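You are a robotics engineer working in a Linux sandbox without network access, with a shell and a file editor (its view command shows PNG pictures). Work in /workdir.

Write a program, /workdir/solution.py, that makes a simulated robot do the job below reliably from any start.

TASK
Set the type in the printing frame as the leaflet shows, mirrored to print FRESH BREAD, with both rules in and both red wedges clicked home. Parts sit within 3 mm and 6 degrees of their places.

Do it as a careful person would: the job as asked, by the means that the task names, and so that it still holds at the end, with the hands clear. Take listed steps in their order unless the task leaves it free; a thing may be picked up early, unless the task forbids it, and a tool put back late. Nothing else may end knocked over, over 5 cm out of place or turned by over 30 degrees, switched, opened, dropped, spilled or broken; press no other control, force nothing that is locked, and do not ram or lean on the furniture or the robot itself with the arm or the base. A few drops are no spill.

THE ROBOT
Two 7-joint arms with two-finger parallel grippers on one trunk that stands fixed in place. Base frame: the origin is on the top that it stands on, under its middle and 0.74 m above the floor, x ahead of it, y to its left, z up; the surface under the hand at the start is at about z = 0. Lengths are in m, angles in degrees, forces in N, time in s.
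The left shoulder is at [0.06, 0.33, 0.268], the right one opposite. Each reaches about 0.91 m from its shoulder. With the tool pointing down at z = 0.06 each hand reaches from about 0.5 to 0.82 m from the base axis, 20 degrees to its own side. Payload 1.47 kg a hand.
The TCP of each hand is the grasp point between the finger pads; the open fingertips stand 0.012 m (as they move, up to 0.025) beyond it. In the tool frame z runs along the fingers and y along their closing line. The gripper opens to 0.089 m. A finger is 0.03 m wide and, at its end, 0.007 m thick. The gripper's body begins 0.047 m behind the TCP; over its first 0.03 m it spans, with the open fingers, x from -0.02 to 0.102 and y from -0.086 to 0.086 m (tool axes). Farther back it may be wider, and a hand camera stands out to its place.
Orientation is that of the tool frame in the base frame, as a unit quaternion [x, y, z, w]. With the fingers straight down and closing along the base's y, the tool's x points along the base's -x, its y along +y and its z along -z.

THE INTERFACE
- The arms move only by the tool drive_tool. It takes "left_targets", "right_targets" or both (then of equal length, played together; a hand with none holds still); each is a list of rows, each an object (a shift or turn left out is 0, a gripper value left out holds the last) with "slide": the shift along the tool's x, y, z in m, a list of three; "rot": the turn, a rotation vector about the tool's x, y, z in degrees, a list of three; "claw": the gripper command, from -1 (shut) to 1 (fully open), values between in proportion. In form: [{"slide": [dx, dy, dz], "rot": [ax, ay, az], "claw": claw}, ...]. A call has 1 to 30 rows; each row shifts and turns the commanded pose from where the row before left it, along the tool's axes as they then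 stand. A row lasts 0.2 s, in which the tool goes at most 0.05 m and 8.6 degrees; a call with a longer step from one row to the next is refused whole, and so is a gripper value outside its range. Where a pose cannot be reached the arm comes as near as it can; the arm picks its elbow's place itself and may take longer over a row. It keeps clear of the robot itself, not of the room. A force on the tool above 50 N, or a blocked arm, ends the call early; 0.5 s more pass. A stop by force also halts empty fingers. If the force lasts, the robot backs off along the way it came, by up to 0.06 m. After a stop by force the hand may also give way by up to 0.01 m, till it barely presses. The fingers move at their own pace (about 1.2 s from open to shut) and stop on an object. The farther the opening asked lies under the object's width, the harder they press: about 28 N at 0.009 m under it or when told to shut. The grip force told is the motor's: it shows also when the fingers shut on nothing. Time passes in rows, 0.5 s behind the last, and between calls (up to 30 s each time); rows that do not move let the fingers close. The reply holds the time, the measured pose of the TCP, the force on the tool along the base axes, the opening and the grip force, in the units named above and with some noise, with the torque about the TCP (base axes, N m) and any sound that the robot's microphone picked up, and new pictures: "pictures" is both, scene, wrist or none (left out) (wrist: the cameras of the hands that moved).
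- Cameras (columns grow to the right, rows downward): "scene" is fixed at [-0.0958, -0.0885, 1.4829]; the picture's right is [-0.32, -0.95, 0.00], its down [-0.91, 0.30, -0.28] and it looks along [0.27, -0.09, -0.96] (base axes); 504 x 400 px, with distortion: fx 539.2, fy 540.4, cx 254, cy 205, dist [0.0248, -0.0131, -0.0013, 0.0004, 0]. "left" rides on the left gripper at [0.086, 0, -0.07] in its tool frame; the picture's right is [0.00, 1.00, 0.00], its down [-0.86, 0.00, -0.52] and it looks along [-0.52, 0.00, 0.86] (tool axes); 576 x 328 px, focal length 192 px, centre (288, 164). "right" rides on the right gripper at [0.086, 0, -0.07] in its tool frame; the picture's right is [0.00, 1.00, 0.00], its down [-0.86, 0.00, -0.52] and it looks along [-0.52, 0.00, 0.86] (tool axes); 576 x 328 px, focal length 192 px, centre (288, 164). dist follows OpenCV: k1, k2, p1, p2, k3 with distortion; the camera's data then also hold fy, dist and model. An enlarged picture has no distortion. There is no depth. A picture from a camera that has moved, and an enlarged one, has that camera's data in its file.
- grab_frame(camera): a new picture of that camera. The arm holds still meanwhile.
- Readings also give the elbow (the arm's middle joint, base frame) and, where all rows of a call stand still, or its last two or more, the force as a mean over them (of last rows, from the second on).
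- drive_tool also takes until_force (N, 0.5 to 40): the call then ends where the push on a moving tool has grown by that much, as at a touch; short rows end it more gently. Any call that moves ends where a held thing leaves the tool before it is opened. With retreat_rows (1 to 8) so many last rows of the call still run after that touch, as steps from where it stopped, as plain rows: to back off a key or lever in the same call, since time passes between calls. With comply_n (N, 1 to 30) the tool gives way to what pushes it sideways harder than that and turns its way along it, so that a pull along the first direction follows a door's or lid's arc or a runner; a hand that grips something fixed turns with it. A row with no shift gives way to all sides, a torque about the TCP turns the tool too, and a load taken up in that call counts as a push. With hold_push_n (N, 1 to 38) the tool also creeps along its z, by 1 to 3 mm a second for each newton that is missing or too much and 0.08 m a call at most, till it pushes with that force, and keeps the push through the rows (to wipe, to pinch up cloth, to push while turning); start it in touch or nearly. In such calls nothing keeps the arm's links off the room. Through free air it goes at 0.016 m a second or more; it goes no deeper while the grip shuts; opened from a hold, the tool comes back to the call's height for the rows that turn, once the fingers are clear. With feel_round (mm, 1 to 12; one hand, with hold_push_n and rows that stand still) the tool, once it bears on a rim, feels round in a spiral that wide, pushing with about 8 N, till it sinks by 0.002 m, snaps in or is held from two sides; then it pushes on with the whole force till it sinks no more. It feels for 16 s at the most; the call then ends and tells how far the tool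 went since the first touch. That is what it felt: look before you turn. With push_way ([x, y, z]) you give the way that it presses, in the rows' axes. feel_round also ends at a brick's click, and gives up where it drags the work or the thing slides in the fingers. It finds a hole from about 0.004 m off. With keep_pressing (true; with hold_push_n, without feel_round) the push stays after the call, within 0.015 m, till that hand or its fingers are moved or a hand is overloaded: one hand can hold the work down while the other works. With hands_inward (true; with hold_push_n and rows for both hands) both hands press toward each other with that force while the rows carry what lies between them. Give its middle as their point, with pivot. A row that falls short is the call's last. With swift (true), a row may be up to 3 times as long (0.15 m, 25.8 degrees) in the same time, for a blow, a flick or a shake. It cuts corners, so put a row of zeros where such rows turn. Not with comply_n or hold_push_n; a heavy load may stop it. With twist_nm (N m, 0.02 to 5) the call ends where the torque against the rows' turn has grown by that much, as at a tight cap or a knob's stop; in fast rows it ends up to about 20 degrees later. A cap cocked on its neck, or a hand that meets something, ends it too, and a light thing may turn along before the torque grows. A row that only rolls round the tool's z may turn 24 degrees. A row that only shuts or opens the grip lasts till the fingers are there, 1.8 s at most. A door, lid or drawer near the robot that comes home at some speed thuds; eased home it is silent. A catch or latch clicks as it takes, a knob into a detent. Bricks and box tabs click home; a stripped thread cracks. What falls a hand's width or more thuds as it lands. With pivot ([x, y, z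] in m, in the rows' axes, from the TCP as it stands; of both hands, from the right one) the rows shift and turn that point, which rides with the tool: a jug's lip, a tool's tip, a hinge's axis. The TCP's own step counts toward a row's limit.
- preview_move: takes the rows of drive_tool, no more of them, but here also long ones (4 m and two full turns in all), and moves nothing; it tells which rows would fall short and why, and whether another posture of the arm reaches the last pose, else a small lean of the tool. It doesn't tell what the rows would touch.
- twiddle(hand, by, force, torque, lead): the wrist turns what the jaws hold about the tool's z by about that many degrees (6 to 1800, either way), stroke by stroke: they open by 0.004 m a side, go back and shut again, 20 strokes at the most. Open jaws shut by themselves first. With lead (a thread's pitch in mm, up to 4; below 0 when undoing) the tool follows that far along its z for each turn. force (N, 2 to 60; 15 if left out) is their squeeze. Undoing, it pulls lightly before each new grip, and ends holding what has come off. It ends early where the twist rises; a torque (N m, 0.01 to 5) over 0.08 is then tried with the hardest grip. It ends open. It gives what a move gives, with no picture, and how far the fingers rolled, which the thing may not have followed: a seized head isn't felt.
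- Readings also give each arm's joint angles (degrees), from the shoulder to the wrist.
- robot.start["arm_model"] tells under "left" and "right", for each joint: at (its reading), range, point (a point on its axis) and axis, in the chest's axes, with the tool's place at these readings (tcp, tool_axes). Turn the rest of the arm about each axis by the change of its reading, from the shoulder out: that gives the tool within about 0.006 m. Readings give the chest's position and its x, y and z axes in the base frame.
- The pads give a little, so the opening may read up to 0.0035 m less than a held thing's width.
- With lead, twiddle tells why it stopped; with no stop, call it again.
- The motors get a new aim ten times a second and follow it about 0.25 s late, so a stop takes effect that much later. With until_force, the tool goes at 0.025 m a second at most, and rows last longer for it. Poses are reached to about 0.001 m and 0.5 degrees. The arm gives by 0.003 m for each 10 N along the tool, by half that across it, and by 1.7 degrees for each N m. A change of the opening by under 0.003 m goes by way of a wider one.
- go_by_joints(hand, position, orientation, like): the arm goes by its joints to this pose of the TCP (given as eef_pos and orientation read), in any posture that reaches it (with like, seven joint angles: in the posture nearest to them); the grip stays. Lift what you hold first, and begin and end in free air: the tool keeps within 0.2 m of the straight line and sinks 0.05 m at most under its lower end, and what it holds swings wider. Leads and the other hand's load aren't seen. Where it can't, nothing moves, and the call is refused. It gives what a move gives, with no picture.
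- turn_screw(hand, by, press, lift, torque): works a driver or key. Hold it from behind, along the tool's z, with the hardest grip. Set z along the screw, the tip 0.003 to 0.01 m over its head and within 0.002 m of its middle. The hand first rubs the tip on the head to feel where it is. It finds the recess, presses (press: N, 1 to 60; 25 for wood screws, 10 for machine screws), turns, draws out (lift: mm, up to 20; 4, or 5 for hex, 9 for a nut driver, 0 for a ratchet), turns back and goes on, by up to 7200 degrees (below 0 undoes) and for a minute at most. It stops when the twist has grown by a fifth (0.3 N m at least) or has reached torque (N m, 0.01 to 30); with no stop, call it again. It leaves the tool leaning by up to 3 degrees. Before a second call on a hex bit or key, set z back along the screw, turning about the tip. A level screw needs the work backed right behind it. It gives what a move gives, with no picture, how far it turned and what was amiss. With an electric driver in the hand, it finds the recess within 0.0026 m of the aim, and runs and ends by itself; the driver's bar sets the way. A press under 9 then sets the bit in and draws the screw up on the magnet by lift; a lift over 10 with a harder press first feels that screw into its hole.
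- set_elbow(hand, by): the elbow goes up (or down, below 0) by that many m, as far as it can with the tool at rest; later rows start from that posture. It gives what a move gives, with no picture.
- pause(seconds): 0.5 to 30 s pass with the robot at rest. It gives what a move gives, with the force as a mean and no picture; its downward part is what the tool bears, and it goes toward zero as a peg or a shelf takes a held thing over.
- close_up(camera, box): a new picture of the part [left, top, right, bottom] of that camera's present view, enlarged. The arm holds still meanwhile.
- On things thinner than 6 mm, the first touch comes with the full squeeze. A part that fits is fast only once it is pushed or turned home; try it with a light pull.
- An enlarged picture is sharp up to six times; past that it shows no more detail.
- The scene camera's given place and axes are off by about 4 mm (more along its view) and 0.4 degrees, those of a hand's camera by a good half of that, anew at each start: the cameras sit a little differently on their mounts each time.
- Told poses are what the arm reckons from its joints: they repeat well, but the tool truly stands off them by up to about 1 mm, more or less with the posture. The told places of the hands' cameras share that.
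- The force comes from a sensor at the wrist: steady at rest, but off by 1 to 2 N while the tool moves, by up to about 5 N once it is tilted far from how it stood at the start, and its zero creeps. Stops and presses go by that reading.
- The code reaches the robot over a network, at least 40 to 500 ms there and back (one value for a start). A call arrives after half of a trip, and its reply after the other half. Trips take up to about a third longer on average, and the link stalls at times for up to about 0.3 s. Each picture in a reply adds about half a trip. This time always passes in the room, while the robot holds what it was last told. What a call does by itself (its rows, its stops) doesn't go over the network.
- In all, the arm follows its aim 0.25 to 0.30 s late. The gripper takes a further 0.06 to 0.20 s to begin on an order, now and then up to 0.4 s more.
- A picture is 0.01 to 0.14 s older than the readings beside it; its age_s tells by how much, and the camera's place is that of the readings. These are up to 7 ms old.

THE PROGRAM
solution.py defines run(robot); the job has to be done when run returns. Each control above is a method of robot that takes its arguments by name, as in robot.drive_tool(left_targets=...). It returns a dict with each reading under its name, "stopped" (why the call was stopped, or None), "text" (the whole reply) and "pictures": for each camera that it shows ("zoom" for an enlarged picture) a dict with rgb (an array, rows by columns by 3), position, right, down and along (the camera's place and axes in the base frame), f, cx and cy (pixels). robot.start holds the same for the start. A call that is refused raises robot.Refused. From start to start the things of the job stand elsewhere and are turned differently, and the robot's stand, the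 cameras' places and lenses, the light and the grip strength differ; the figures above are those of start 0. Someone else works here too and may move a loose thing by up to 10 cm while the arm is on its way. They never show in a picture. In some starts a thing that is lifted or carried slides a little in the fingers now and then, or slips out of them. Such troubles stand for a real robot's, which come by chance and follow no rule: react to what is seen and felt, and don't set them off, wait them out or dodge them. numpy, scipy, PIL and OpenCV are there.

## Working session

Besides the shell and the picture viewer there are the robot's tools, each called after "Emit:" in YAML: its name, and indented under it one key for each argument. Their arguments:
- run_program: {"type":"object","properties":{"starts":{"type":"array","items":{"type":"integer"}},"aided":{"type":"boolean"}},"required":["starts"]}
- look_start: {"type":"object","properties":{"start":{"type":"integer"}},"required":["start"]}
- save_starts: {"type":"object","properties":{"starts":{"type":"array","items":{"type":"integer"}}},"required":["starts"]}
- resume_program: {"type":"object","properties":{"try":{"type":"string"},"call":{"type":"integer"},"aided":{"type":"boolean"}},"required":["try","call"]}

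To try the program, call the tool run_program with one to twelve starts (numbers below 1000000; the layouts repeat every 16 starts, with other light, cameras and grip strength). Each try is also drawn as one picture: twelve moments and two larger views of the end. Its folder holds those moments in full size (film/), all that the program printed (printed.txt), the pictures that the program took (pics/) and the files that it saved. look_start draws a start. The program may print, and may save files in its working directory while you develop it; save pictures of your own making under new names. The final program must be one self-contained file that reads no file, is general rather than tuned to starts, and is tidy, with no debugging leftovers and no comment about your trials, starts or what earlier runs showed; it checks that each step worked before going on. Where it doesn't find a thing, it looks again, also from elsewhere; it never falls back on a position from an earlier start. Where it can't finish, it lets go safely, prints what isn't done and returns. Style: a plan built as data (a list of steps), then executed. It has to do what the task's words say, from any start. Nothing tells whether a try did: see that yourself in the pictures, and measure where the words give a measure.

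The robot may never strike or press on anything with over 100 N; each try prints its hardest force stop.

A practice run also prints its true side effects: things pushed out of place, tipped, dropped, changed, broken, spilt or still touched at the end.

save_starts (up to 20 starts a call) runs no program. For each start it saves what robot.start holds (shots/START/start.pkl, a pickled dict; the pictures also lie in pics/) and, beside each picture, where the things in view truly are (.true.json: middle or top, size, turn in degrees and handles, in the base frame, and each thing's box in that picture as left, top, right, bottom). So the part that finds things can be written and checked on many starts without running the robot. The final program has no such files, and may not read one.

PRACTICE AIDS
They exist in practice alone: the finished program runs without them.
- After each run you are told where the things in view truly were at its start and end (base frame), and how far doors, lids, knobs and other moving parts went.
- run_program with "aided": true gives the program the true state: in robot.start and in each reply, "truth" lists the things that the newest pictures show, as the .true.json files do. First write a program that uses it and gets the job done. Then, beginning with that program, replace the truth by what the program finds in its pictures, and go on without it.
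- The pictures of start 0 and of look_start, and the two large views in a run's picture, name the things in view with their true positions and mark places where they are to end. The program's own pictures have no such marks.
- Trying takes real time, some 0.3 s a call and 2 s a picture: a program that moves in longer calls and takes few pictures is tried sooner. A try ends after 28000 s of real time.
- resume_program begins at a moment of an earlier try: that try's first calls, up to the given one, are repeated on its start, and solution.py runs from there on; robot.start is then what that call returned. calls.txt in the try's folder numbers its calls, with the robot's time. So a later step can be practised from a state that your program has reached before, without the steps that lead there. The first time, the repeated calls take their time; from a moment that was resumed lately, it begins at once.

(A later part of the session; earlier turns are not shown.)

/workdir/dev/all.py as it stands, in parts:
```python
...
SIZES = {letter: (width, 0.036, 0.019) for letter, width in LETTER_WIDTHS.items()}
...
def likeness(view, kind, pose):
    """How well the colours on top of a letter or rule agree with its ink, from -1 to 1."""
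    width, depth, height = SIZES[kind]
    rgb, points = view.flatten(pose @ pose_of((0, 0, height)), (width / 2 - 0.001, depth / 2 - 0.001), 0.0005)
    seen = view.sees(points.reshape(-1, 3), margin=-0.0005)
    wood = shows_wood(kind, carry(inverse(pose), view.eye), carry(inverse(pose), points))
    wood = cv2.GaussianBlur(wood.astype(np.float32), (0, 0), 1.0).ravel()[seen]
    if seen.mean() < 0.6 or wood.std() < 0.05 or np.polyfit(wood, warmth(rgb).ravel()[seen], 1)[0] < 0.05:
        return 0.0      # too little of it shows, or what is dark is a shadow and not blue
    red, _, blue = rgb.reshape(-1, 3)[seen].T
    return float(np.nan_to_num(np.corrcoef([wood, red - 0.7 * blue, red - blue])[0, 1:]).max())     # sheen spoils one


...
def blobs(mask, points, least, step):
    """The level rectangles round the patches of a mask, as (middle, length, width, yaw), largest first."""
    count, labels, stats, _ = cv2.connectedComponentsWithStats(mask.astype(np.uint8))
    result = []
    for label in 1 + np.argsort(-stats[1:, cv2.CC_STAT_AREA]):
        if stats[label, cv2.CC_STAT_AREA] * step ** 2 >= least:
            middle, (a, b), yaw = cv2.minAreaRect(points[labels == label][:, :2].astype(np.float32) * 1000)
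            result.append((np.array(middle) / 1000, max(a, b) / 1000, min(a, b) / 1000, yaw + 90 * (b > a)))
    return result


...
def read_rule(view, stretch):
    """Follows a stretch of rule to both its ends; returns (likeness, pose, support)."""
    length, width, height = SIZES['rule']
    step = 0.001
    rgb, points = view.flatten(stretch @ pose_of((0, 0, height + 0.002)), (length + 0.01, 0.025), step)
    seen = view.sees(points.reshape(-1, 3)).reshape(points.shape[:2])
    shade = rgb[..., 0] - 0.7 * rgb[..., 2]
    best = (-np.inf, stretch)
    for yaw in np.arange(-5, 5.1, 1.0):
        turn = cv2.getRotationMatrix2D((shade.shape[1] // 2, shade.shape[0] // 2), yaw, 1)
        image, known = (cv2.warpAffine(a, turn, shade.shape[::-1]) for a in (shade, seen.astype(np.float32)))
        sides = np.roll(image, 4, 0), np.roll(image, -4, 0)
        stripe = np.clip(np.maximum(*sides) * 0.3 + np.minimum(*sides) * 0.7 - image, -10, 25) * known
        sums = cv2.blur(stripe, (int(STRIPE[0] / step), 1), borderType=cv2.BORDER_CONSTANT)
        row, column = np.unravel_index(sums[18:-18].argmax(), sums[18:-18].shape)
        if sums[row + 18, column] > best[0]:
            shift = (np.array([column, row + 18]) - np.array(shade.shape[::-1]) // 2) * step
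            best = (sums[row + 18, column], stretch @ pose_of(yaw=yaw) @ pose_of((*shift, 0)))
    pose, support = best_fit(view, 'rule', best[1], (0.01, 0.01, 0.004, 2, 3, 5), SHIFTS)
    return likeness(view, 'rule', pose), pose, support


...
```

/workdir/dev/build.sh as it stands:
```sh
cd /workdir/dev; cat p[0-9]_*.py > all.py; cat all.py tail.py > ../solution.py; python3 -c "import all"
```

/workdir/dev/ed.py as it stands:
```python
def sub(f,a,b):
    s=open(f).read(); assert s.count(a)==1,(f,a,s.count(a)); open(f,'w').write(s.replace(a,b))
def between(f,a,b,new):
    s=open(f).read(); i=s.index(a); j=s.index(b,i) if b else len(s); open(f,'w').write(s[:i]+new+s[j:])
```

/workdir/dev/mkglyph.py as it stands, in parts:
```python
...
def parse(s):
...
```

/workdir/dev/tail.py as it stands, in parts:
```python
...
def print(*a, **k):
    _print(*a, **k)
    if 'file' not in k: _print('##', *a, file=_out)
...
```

```bash
cd /workdir/dev; sh build.sh; cat p0_head.py; cut -c1-130 p1_glyphs.py | head -14; sed -n 60,204p p2_geom.py; cat p5_table.py
```

```text
"""Sets FRESH BREAD in the printing frame, as the leaflet shows.

Poses are 4 x 4 matrices in the base frame; lengths are in m and angles in degrees. A part's own
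frame stands at the middle of its foot, with x along the row (to the right) and y up the letter.
"""
from contextlib import suppress
from dataclasses import dataclass, replace
from functools import lru_cache, partial
from itertools import islice, product
from typing import Callable

import cv2
import numpy as np
from scipy.optimize import least_squares
from scipy.spatial.transform import Rotation

# ---------------------------------------------------------------- the things of the job

# Width, depth and height of each body; the ink of letters and rules stands RELIEF above it.
LETTER_WIDTHS = {'F': 0.0264, 'R': 0.0317, 'E': 0.0286, 'S': 0.0297, 'H': 0.0297, 'B': 0.0307,
                 'A': 0.0332, 'D': 0.0308, 'K': 0.0322, 'O': 0.0335, 'P': 0.0288}
SIZES = {letter: (width, 0.036, 0.019) for letter, width in LETTER_WIDTHS.items()}
SIZES.update(rule=(0.1602, 0.012, 0.019), wedge=(0.0199, 0.0357, 0.0207))
RELIEF = 0.0034
STRIPE = (0.1557, 0.004)            # the ink of a rule
WEDGE_FOOT = (0.014, 0.0087)        # width of the wedge's foot and height of its taper
BEVEL = 0.0004

FRAME_SIZE = (0.2166, 0.1844, 0.019)
FRAME_FLOOR = 0.008
FRAME_BEVEL = (0.0007, 0.0016)      # how far it shows on the top and down a wall
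FRAME_MARK = (-0.0201, 0.0201, -0.0892, -0.081)     # left, right, near, far
POCKETS = {                         # their rims as they show
    'far rule': (-0.0753, 0.0874, 0.063, 0.0769),
    'far row': (-0.0870, 0.0835, 0.0081, 0.0466),
    'near row': (-0.0915, 0.0880, -0.0466, -0.0081),
    'near rule': (-0.0753, 0.0874, -0.0769, -0.063),
}
MIDLINES = {'far rule': 0.0699, 'far row': 0.0267, 'near row': -0.0273, 'near rule': -0.0702}
END_GAP, LETTER_GAP = 0.001, 0.0004   # the play at a row's right end and between its letters
LEAFLET = (0.42, 0.30, 22.0)        # width, height along the sheet, lean
TABLE_EDGE = 0.46                   # how far the table goes on behind the frame's middle; a wall stands there

# Mirrored letter faces as seen from above, in 0.1 mm. Each loop has the ink on its left.
GLYPHS = {
    'F': '-108,146 -108,99 47,99 47,8 -103,8 -103,-39 47,-39 47,-146 108,-146 108,146',
    'R': '-135,-146 -66,-146 2,-35 74,-35 74,-146 135,-146 135,146 -36,145 -67,138 -99,118 '
         '-109,104 -119,79 -120,52 -116,30 -107,12 -94,-4 -77,-16 -56,-23 | -55,75 -45,88 -28,96 '
         '-5,99 74,99 74,12 -13,13 -38,19 -49,27 -57,42 -59,57',
    'E': '119,-146 119,146 -111,146 -111,99 58,99 58,25 -98,25 -98,-22 58,-22 58,-99 -119,-99 '
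         '-119,-146',
    'S': '-100,-119 -76,-134 -55,-141 -16,-146 24,-145 47,-142 76,-132 91,-122 110,-103 124,-68 '
         '66,-59 60,-74 48,-89 29,-98 4,-102 -18,-101 -42,-97 -57,-87 -65,-73 -63,-50 -48,-35 '
         '-25,-26 59,-5 81,6 97,22 108,46 110,76 103,101 94,115 82,126 46,141 23,145 -16,146 '
         '-67,137 -82,130 -100,114 -108,101 -116,75 -59,67 -52,83 -41,95 -24,102 -2,104 22,102 '
         '39,96 49,85 53,70 48,54 33,41 -70,13 -91,4 -108,-11 -121,-36 -123,-71 -116,-97',
def distance(a, b):
    """Level distance between two poses or points."""
    a, b = (np.asarray(p)[:2, 3] if np.ndim(p) == 2 else np.asarray(p)[:2] for p in (a, b))
    return float(np.linalg.norm(a - b))


def box(pose, low, high):
    """A box as a pose at its middle and half its sizes."""
    low, high = np.asarray(low, float), np.asarray(high, float)
    middle = pose.copy()
    middle[:3, 3] = carry(pose, (low + high) / 2)
    return middle, np.abs(high - low) / 2


def corners(a_box):
    return carry(a_box[0], np.array(list(product((-1, 1), repeat=3))) * a_box[1])


def hidden(eye, points, boxes, margin=0.0):
    """Which points lie behind any of the boxes, seen from the eye."""
    result = np.zeros(len(points), bool)
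    for middle, half in boxes:
        start = (eye - middle[:3, 3]) @ middle[:3, :3]
        way = (points - eye) @ middle[:3, :3] + 1e-12
        a, b = (-half - margin - start) / way, (half + margin - start) / way
        enter, leave = np.minimum(a, b).max(1), np.maximum(a, b).min(1)
        result |= (enter < leave) & (enter < 1) & (leave > 0)
    return result


def clearance(boxes, others):
    """The least gap between two sets of boxes, along separating axes; below 0 where they meet."""
    if not boxes or not others:
        return 1.0
    (a, ha), (b, hb) = (map(np.array, zip(*group)) for group in (boxes, others))
    ua, ub = np.broadcast_arrays(a[:, None, :3, :3].swapaxes(2, 3), b[None, :, :3, :3].swapaxes(2, 3))
    crossed = np.cross(ua[:, :, :, None], ub[:, :, None]).reshape(len(a), len(b), 9, 3)
    axes = unit(np.concatenate([ua, ub, crossed + 1e-9], 2))
    apart = np.abs(np.einsum('ijkx,ijx->ijk', axes, a[:, None, :3, 3] - b[None, :, :3, 3]))
    reach_a = (np.abs(axes @ ua.swapaxes(2, 3)) * ha[:, None, None]).sum(3)
    reach_b = (np.abs(axes @ ub.swapaxes(2, 3)) * hb[None, :, None]).sum(3)
    return float((apart - reach_a - reach_b).max(2).min())


def rectangle(left, right, near, far):
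    return np.array([[left, near], [right, near], [right, far], [left, far]])


def centred(width, depth):
    return rectangle(-width / 2, width / 2, -depth / 2, depth / 2)


def along_loops(loops, z, spacing, least=1):
    """Points along level closed loops, the loops' direction there and the normal to their right."""
    points, ways = [], []
    for loop in loops:
        for a, b in zip(loop, np.roll(loop, -1, 0)):
            count = max(least, int(np.linalg.norm(b - a) / spacing))
            for t in (np.arange(count) + 1) / (count + 1):
                points.append(np.r_[a + t * (b - a), z])
                ways.append(np.r_[unit(b - a), 0])
    ways = np.array(ways)
    return np.array(points), ways, np.cross(ways, [0, 0, 1])


def fingertip(opening):
    """How far the fingertips stand beyond the TCP."""
    return float(np.interp(opening, [0, 0.011, 0.022, 0.036, 0.047, 0.058, 0.089],
                           [0.0242, 0.025, 0.025, 0.0244, 0.0232, 0.0212, 0.012]))


def finger_boxes(tool, opening):
    tip, inner = fingertip(opening), opening / 2
    sections = [(0.012, inner, inner + 0.007, tip - 0.004, tip),
                (0.015, inner, inner + 0.007, tip - 0.017, tip - 0.004),
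                (0.015, inner, inner + 0.012, tip - 0.036, tip - 0.017),
                (0.016, inner, inner + 0.026, tip - 0.052, tip - 0.036),
                (0.020, 0.02, inner + 0.042, -0.085, tip - 0.052)]
    return [box(tool, (-x, side * y0, z0), (x, side * y1, z1))
            for x, y0, y1, z0, z1 in sections for side in (-1, 1)]


def palm_box(tool):
    return box(tool, (-0.04, -0.055, -0.25), (0.04, 0.055, -0.066))


def gripper_boxes(tool, opening):
    camera = box(tool, (0.04, -0.026, -0.12), (0.104, 0.026, -0.05))
    return finger_boxes(tool, opening) + [palm_box(tool), camera]


def part_box(kind, pose):
    width, depth, height = SIZES[kind]
    top = height + (0 if kind == 'wedge' else RELIEF)
    return box(pose, (-width / 2, -depth / 2, 0), (width / 2, depth / 2, top))


FACES = {'foot': pose_of(), 'left side': pose_of(pitch=-90), 'right side': pose_of(pitch=90),
         'near end': pose_of(roll=90), 'far end': pose_of(roll=-90), 'top': pose_of(pitch=180)}


def face_of(pose):
    """The face that a part lies on."""
    return max(FACES, key=lambda face: FACES[face][2, :3] @ pose[2, :3])


def better_faces(kind, face):
    """The faces a quarter turn nearer to upright. A rule, too long to hold by its ends, has to stand on one."""
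    if face == 'top' or (kind == 'rule' and face.endswith('end')):
        return ['left side', 'right side'] + ([] if kind == 'rule' else ['near end', 'far end'])
    return [] if face == 'foot' else ['foot']


@lru_cache(None)
def laid(kind, face):
    """A part lying on one of its faces at the origin: its pose, and its sizes along the base axes."""
    tips = corners(part_box(kind, FACES[face]))
    low, high = tips.min(0), tips.max(0)
    return shifted(FACES[face], (*-(low + high)[:2] / 2, -low[2])), high - low


def footing(kind, pose):
    """The pose of the patch of ground that a part lies on."""
    return pose @ inverse(laid(kind, face_of(pose))[0])


def levelled(kind, pose):
    """The pose of a part, without a tilt too small to be told from none."""
    ground = footing(kind, pose)
    return pose if tilt_of(ground) > 3.5 else pose_of(ground[:3, 3], yaw_of(ground)) @ inverse(ground) @ pose


def frame_box(frame):
    width, depth, height = FRAME_SIZE
    return box(frame, (-width / 2, -depth / 2, 0), (width / 2, depth / 2, height))


def mark_box(frame):
    left, right, near, far = FRAME_MARK
    return box(frame, (left, near, 0), (right, far, FRAME_SIZE[2]))


def leaflet_box(foot):
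    width, height, lean = LEAFLET
    return box(foot @ pose_of(roll=-lean), (-width / 2 - 0.015, -0.005, 0), (width / 2 + 0.015, 0.14, height))


# ---------------------------------------------------------------- the table


@dataclass(eq=False)
class Part:
    kind: str
    pose: np.ndarray

    @property
    def box(self):
        return part_box(self.kind, self.pose)


@dataclass(frozen=True)
class Place:
    """Where a part belongs: its pocket, and how far to the right of the frame's middle."""
    kind: str
    pocket: str
    x: float

    def __str__(self):
        return f'the {self.kind} in the {self.pocket.replace("rule", "slot")}'

    def pose(self, frame):
        return frame @ pose_of((self.x, MIDLINES[self.pocket], FRAME_FLOOR))


def column(middle, radius, low, high):
    """Boxes that make up a round column."""
    half = np.array([0.95, 0.39]) * radius
    return [box(pose_of((*middle, 0), yaw), (*-half, low), (*half, high)) for yaw in (0, 45, 90, 135)]


def around(spot, reach, height=0.03):
    return corners(box(pose_of((spot[0], spot[1], 0)), (-reach, -reach, 0), (reach, reach, height)))


class Table:
    """What is known of the things on the table."""

    def __init__(self, shoulders):
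        self.frame = self.leaflet = None
        self.loose, self.set = [], {}
        self.views = []
        self.top = box(np.eye(4), (-1, -1.5, -0.05), (1.5, 1.5, -0.001))
        self.stands = column((0, 0), 0.05, 0, 0.06) + [box(np.eye(4), (-0.11, -0.03, 0.06), (0.07, 0.03, 0.11))]
        for shoulder in shoulders:
            self.stands += column(shoulder, 0.065, 0, 0.33)

    def backdrop(self):
        """The leaflet and the wall behind it."""
        if self.leaflet is None:
            return []
        return [leaflet_box(self.leaflet), box(self.frame, (-1, TABLE_EDGE, 0), (1, TABLE_EDGE + 0.5, 1))]

    def tall(self):
        return self.stands + self.backdrop()

    def others(self, *but):
        return [part for part in (*self.loose, *self.set.values()) if part not in but]

    def parts(self, *but):
        return [part.box for part in self.others(*but)]

    def screens(self):
        """What a look for a loose part leaves out: the tall things, and wedges that might be taken for it."""
        return self.tall() + [part.box for part in self.others() if part.kind == 'wedge']

    def low(self, but=None):
        return self.parts(but) + [self.top] + ([] if self.frame is None else [frame_box(self.frame)])

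    def note(self, kind, pose):
        """Enters a part that was seen, in place of what was thought to lie there, unless it cannot be there."""
        part = Part(kind, pose)
        middle = part.box[0][:3, 3]
        if (middle[2] < self.ground(middle)[2] - 0.004
                or clearance([part.box], [other.box for other in self.set.values()]) < -0.007):
            return None
        self.loose = [other for other in self.loose if clearance([other.box], [part.box]) > -0.005] + [part]
        return part

    def forget(self, spot):
        """Drops the loose parts about a spot where something went wrong."""
        self.loose = [part for part in self.loose if clearance([part.box], column(spot[:2], 0.04, 0, 0.05)) > 0]

    def lying(self, kind):
        return [part for part in self.loose if part.kind == kind]

    def on_frame(self, spot):
        return bool((np.abs(carry(inverse(self.frame), (*spot[:2], 0))[:2]) < np.array(FRAME_SIZE[:2]) / 2).all())

    def ground(self, spot):
        return np.r_[spot[:2], 0.014 if self.on_frame(spot) else 0.002]

    def ground_under(self, eye, point):
        """The spot of the ground under something that shows at a point of a top view."""
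        return at_height(eye, point, self.ground(point)[2] + point[2] - 0.002) - [0, 0, point[2] - 0.002]

    def known(self, eye, sort, point, doubted):
        """Whether what shows at a point of a top view is the middle of a part that is known for sure."""
        for middle, half in (part.box for part in self.others(*doubted) if sort != 'wedge' or part.kind == sort):
            hit = at_height(eye, point, middle[2, 3] + 0.005)
            if (np.abs(carry(inverse(middle), hit)) < np.maximum(half - 0.004, 0.009)).all():
                return True
        return False

    def bare(self, pose, half):
        """Whether the latest picture that shows this patch of the table shows nothing on it."""
        for view in self.views[::-1]:
            if view.sees(carry(pose, np.c_[centred(*(2 * np.array(half))), np.zeros(4)])).all():
                rgb, points = view.flatten(pose, half, 0.002)
                if view.sees(points.reshape(-1, 3)).all():
                    shade = cv2.GaussianBlur(np.log(rgb + 10), (0, 0), 1.0)
                    steps = max(np.abs(shade[3:] - shade[:-3]).max(), np.abs(shade[:, 3:] - shade[:, :-3]).max())
                    return steps < 0.12
        return False


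def calibrate(sightings, frame):
    """How a camera sits on its mount and where the frame stands, from (told camera, frame as seen) pairs."""
    def poses(state):
        return nudge(state[:6]), frame @ nudge(np.r_[state[6:8], 0, 0, 0, state[8]])

    def misses(state):
        mount, pose = poses(state)
        errors = [offset_of(inverse(pose) @ told @ mount @ seen) / [5e-4, 5e-4, 3e-4, 0.004, 0.004, 0.001]
                  for told, seen in sightings]
        return np.concatenate([*errors, state[:3] / 0.0025, state[3:6] / 0.004])

    return poses(least_squares(misses, np.zeros(9), x_scale=1e-3, loss='soft_l1', f_scale=2).x)
```

```bash
cd /workdir/dev; sed -n 468,560p p3_vision.py; python3 - <<'E'
import ast,re
s=open('all.py').read(); t=ast.parse(s)
names=set()
for n in ast.walk(t):
    if isinstance(n,(ast.FunctionDef,ast.ClassDef)): names.add(n.name)
    if isinstance(n,(ast.Import,ast.ImportFrom)):
        for a in n.names: names.add(a.asname or a.name)
for n in t.body:
    if isinstance(n,ast.Assign):
        for x in ast.walk(n.targets[0]):
            if isinstance(x,ast.Name): names.add(x.id)
print('unused:',[n for n in names if len(re.findall(r'\b'+re.escape(n)+r'\b',s))<2])
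for f in ast.walk(t):
    if isinstance(f,ast.FunctionDef):
        st={x.id for x in ast.walk(f) if isinstance(x,ast.Name) and isinstance(x.ctx,ast.Store)}|{a.arg for a in f.args.args}
        ld={x.id for x in ast.walk(f) if isinstance(x,ast.Name) and isinstance(x.ctx,ast.Load)}
        u=st-ld-{'_','self'}
        if u: print(f.name,u)
E
grep -n -i "start \|trial\|run [0-9]\|debug\|open(" all.py | head -20
```

```text
    """How a part would show in such a top view."""
    def outline(points):
        flat = (at_height(eye, carry(pose, points), middle[2]) - middle)[:, :2] / step
        return np.round((flat + (np.array(shape[::-1]) - 1) / 2) * 64).astype(np.int32) + 24

    height = SIZES[kind][2]
    layers = [([cv2.convexHull(outline(body_corners(kind)))], 0 if kind == 'wedge' else 200)]
    if kind != 'wedge':
        layers += [([outline(np.c_[loop, np.full(len(loop), height + z)]) for loop in ink_loops(kind)], 0)
                   for z in np.linspace(0.0005, RELIEF, 5)]
    image = np.full(np.multiply(shape, 4), 100, np.uint8)
    for loops, value in layers if carry(inverse(pose), eye)[2] > height else layers[::-1]:
        cv2.fillPoly(image, loops, value, shift=4)
    return cv2.resize(image, shape[::-1], interpolation=cv2.INTER_AREA).astype(np.float32) / 100 - 1


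def surroundings(image, step):
    """Where a sketch shows something, and a margin about it."""
    return cv2.dilate((image != 0).astype(np.uint8), np.ones((int(0.012 / step) | 1,) * 2, np.uint8))


def fit_sketch(views, kind, guess, height=0.004, rocking=1.0):
    """Moves a part from its guess until its sketches agree with the pictures; returns (likeness, pose)."""
    step, middle, targets = 0.0008, part_box(kind, guess)[0][:3, 3], []
    spread = np.r_[0.01, 0.01, height, np.radians([rocking, rocking, 30])]

    def pose_at(state):
        return pose_of(middle) @ nudge(state * spread) @ pose_of(-middle) @ guess

    def standard(image, mask):
        values = cv2.GaussianBlur(image, (0, 0), 1.2)[mask]
        return unit(values - values.mean())

    def misses(state):
        return np.concatenate([state / 22] + [
            standard(sketch(kind, pose_at(state), eye, middle, mask.shape, step), mask) - target
            for eye, mask, target in targets])

    for view in views:
        tips = at_height(view.eye, corners(part_box(kind, guess)), middle[2]) - middle
        shade, _, seen = contrast(view, kind, middle, np.abs(tips[:, :2]).max(0) + 0.012, step)
        mask = (surroundings(sketch(kind, guess, view.eye, middle, shade.shape, step), step) > 0) & seen
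        if mask.sum() > 400:
            targets.append((view.eye, mask, standard(shade, mask)))
    if not targets:
        return 0.0, guess
    state = np.zeros(6)
    probes = np.diag(np.r_[0.0005, 0.0005, 0.001, np.radians([0.06 / max(SIZES[kind])] * 3)] / spread)
    for _ in range(7):
        slopes = np.column_stack([(misses(state + d) - misses(state - d)) / (2 * d.sum()) for d in probes])
        state = state - np.linalg.lstsq(slopes, misses(state), rcond=None)[0]
    return 1 - (misses(state) ** 2).sum() / (2 * len(targets)), pose_at(state)


def match_sketch(views, kind, spot, face):
    """The likeliest poses of a part that lies on some face near a spot of the ground, as (score, pose)."""
    lying, size = laid(kind, face)
    step, half, reach, turn = (0.002, 0.1, 0.07, 3) if kind == 'rule' else (0.0015, 0.043, 0.03, 10)
    middle, shape, matches = spot + [0, 0, size[2] / 2], (int(2 * half / step) | 1,) * 2, []
    shades = [contrast(view, kind, middle, (half + reach,) * 2, step)[0] for view in views]
    for yaw in range(0, 360, turn):
        images = [sketch(kind, pose_of(spot, yaw) @ lying, view.eye, middle, shape, step) for view in views]
        scores = sum(np.nan_to_num(cv2.matchTemplate(shade, image, cv2.TM_CCOEFF, mask=surroundings(image, step)))
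                     / np.linalg.norm(image) for shade, image in zip(shades, images))
        _, score, _, place = cv2.minMaxLoc(scores)
        shift = (np.array(place) - (np.array(scores.shape) - 1) / 2) * step
        matches.append((score, yaw, pose_of(spot + np.r_[shift, 0], yaw) @ lying))
    return [(score, pose) for score, yaw, pose in matches
            if score == max(other for other, turned, _ in matches if abs(wrap(turned - yaw)) < 50)]


def read_wedge(view, spot):
    """An upright wedge near a spot of the ground, as (likeness, pose, support)."""
    _, guess = best_of(match_sketch([view], 'wedge', spot, 'foot'))
    like, guess = fit_sketch([view], 'wedge', guess, height=0.002, rocking=0.3)
    return (like, *fit(view, 'wedge', guess, (0.004, 0.004, 0.002, 0.7, 0.7, 10)))


def read_fallen(views, kind, spot):
    """A part near a spot of the ground, on whichever face it lies and maybe leaning, as (likeness, pose)."""
    faces = {'rule': ('foot', 'near end'), 'wedge': ('foot', 'left side', 'near end', 'top')}.get(kind, FACES)
    matches = sorted((match for face in faces for match in match_sketch(views, kind, spot, face)), key=lambda m: -m[0])
    flat = sorted((fit_sketch(views, kind, pose) for _, pose in matches[:12]), key=lambda reading: -reading[0])
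    leaning = best_of(fit_sketch(views, kind, pose, rocking=20) for _, pose in flat[:6])
    if kind == 'wedge':     # it looks much the same all round its length
        leaning = best_of(fit_sketch(views, kind, leaning[1] @ rocked(pitch, 0.01), rocking=20)
                          for pitch in range(0, 360, 45))
    return leaning if leaning[0] > flat[0][0] + min(0.03, 0.3 * (1 - flat[0][0])) else flat[0]
unused: ['run', '__add__', '__str__', '__getitem__']
blobs {'count'}
read_rule {'width'}
160:        start = (eye - middle[:3, 3]) @ middle[:3, :3]
1513:            first, last = move.start @ move.hold.tool, move.end @ move.hold.closed
1580:        self.tried.append((arm, move.start @ hold.tool))
1582:        self.travel(arm, behind(move.start @ hold.tool, HOVER))
```

```bash
cd /workdir/dev; cat > e61.py <<'E'
from ed import *
sub('p3_vision.py', "count, labels, stats, _ = cv2.conn", "_, labels, stats, _ = cv2.conn")
sub('p3_vision.py', "length, width, height = SIZES['rule']", "length, _, height = SIZES['rule']")
sub('p3_vision.py', """    return float(np.nan_to_num(np.corrcoef([wood, red - 0.7 * blue, red - blue])[0, 1:]).max())     # sheen spoils one
""", """    shades = [red - 0.7 * blue, red - blue]     # the second is blind to a sheen on the ink
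    return float(np.nan_to_num(np.corrcoef([wood, *shades])[0, 1:]).max())
""")
E
python3 e61.py; sh build.sh; awk 'length>120' all.py; ls -t /workdir/runs/00[1-4]*/pics | head -40; ls /workdir; ls /workdir/runs | head -12
```

```text
/workdir/runs/004_start3/pics:
000_left.json
000_left.png
000_right.json
000_right.png
000_scene.json
000_scene.png
004_right.json
004_right.png
005_zoom.json
005_zoom.png
006_zoom.json
006_zoom.png
007_zoom.json
007_zoom.png
008_zoom.json
008_zoom.png
009_zoom.json
009_zoom.png
010_zoom.json
010_zoom.png
011_zoom.json
011_zoom.png
012_zoom.json
012_zoom.png
013_zoom.json
013_zoom.png
016_right.json
016_right.png
017_zoom.json
017_zoom.png
018_zoom.json
018_zoom.png
019_zoom.json
019_zoom.png
020_zoom.json
020_zoom.png
021_zoom.json
021_zoom.png
023_right.json
dev
pics
runs
shots
solution.py
start0
002_start1
003_start3
004_start3
005_start7
006_start7
007_start0
007_start1
007_start13
007_start15
007_start2
007_start4
007_start7
```

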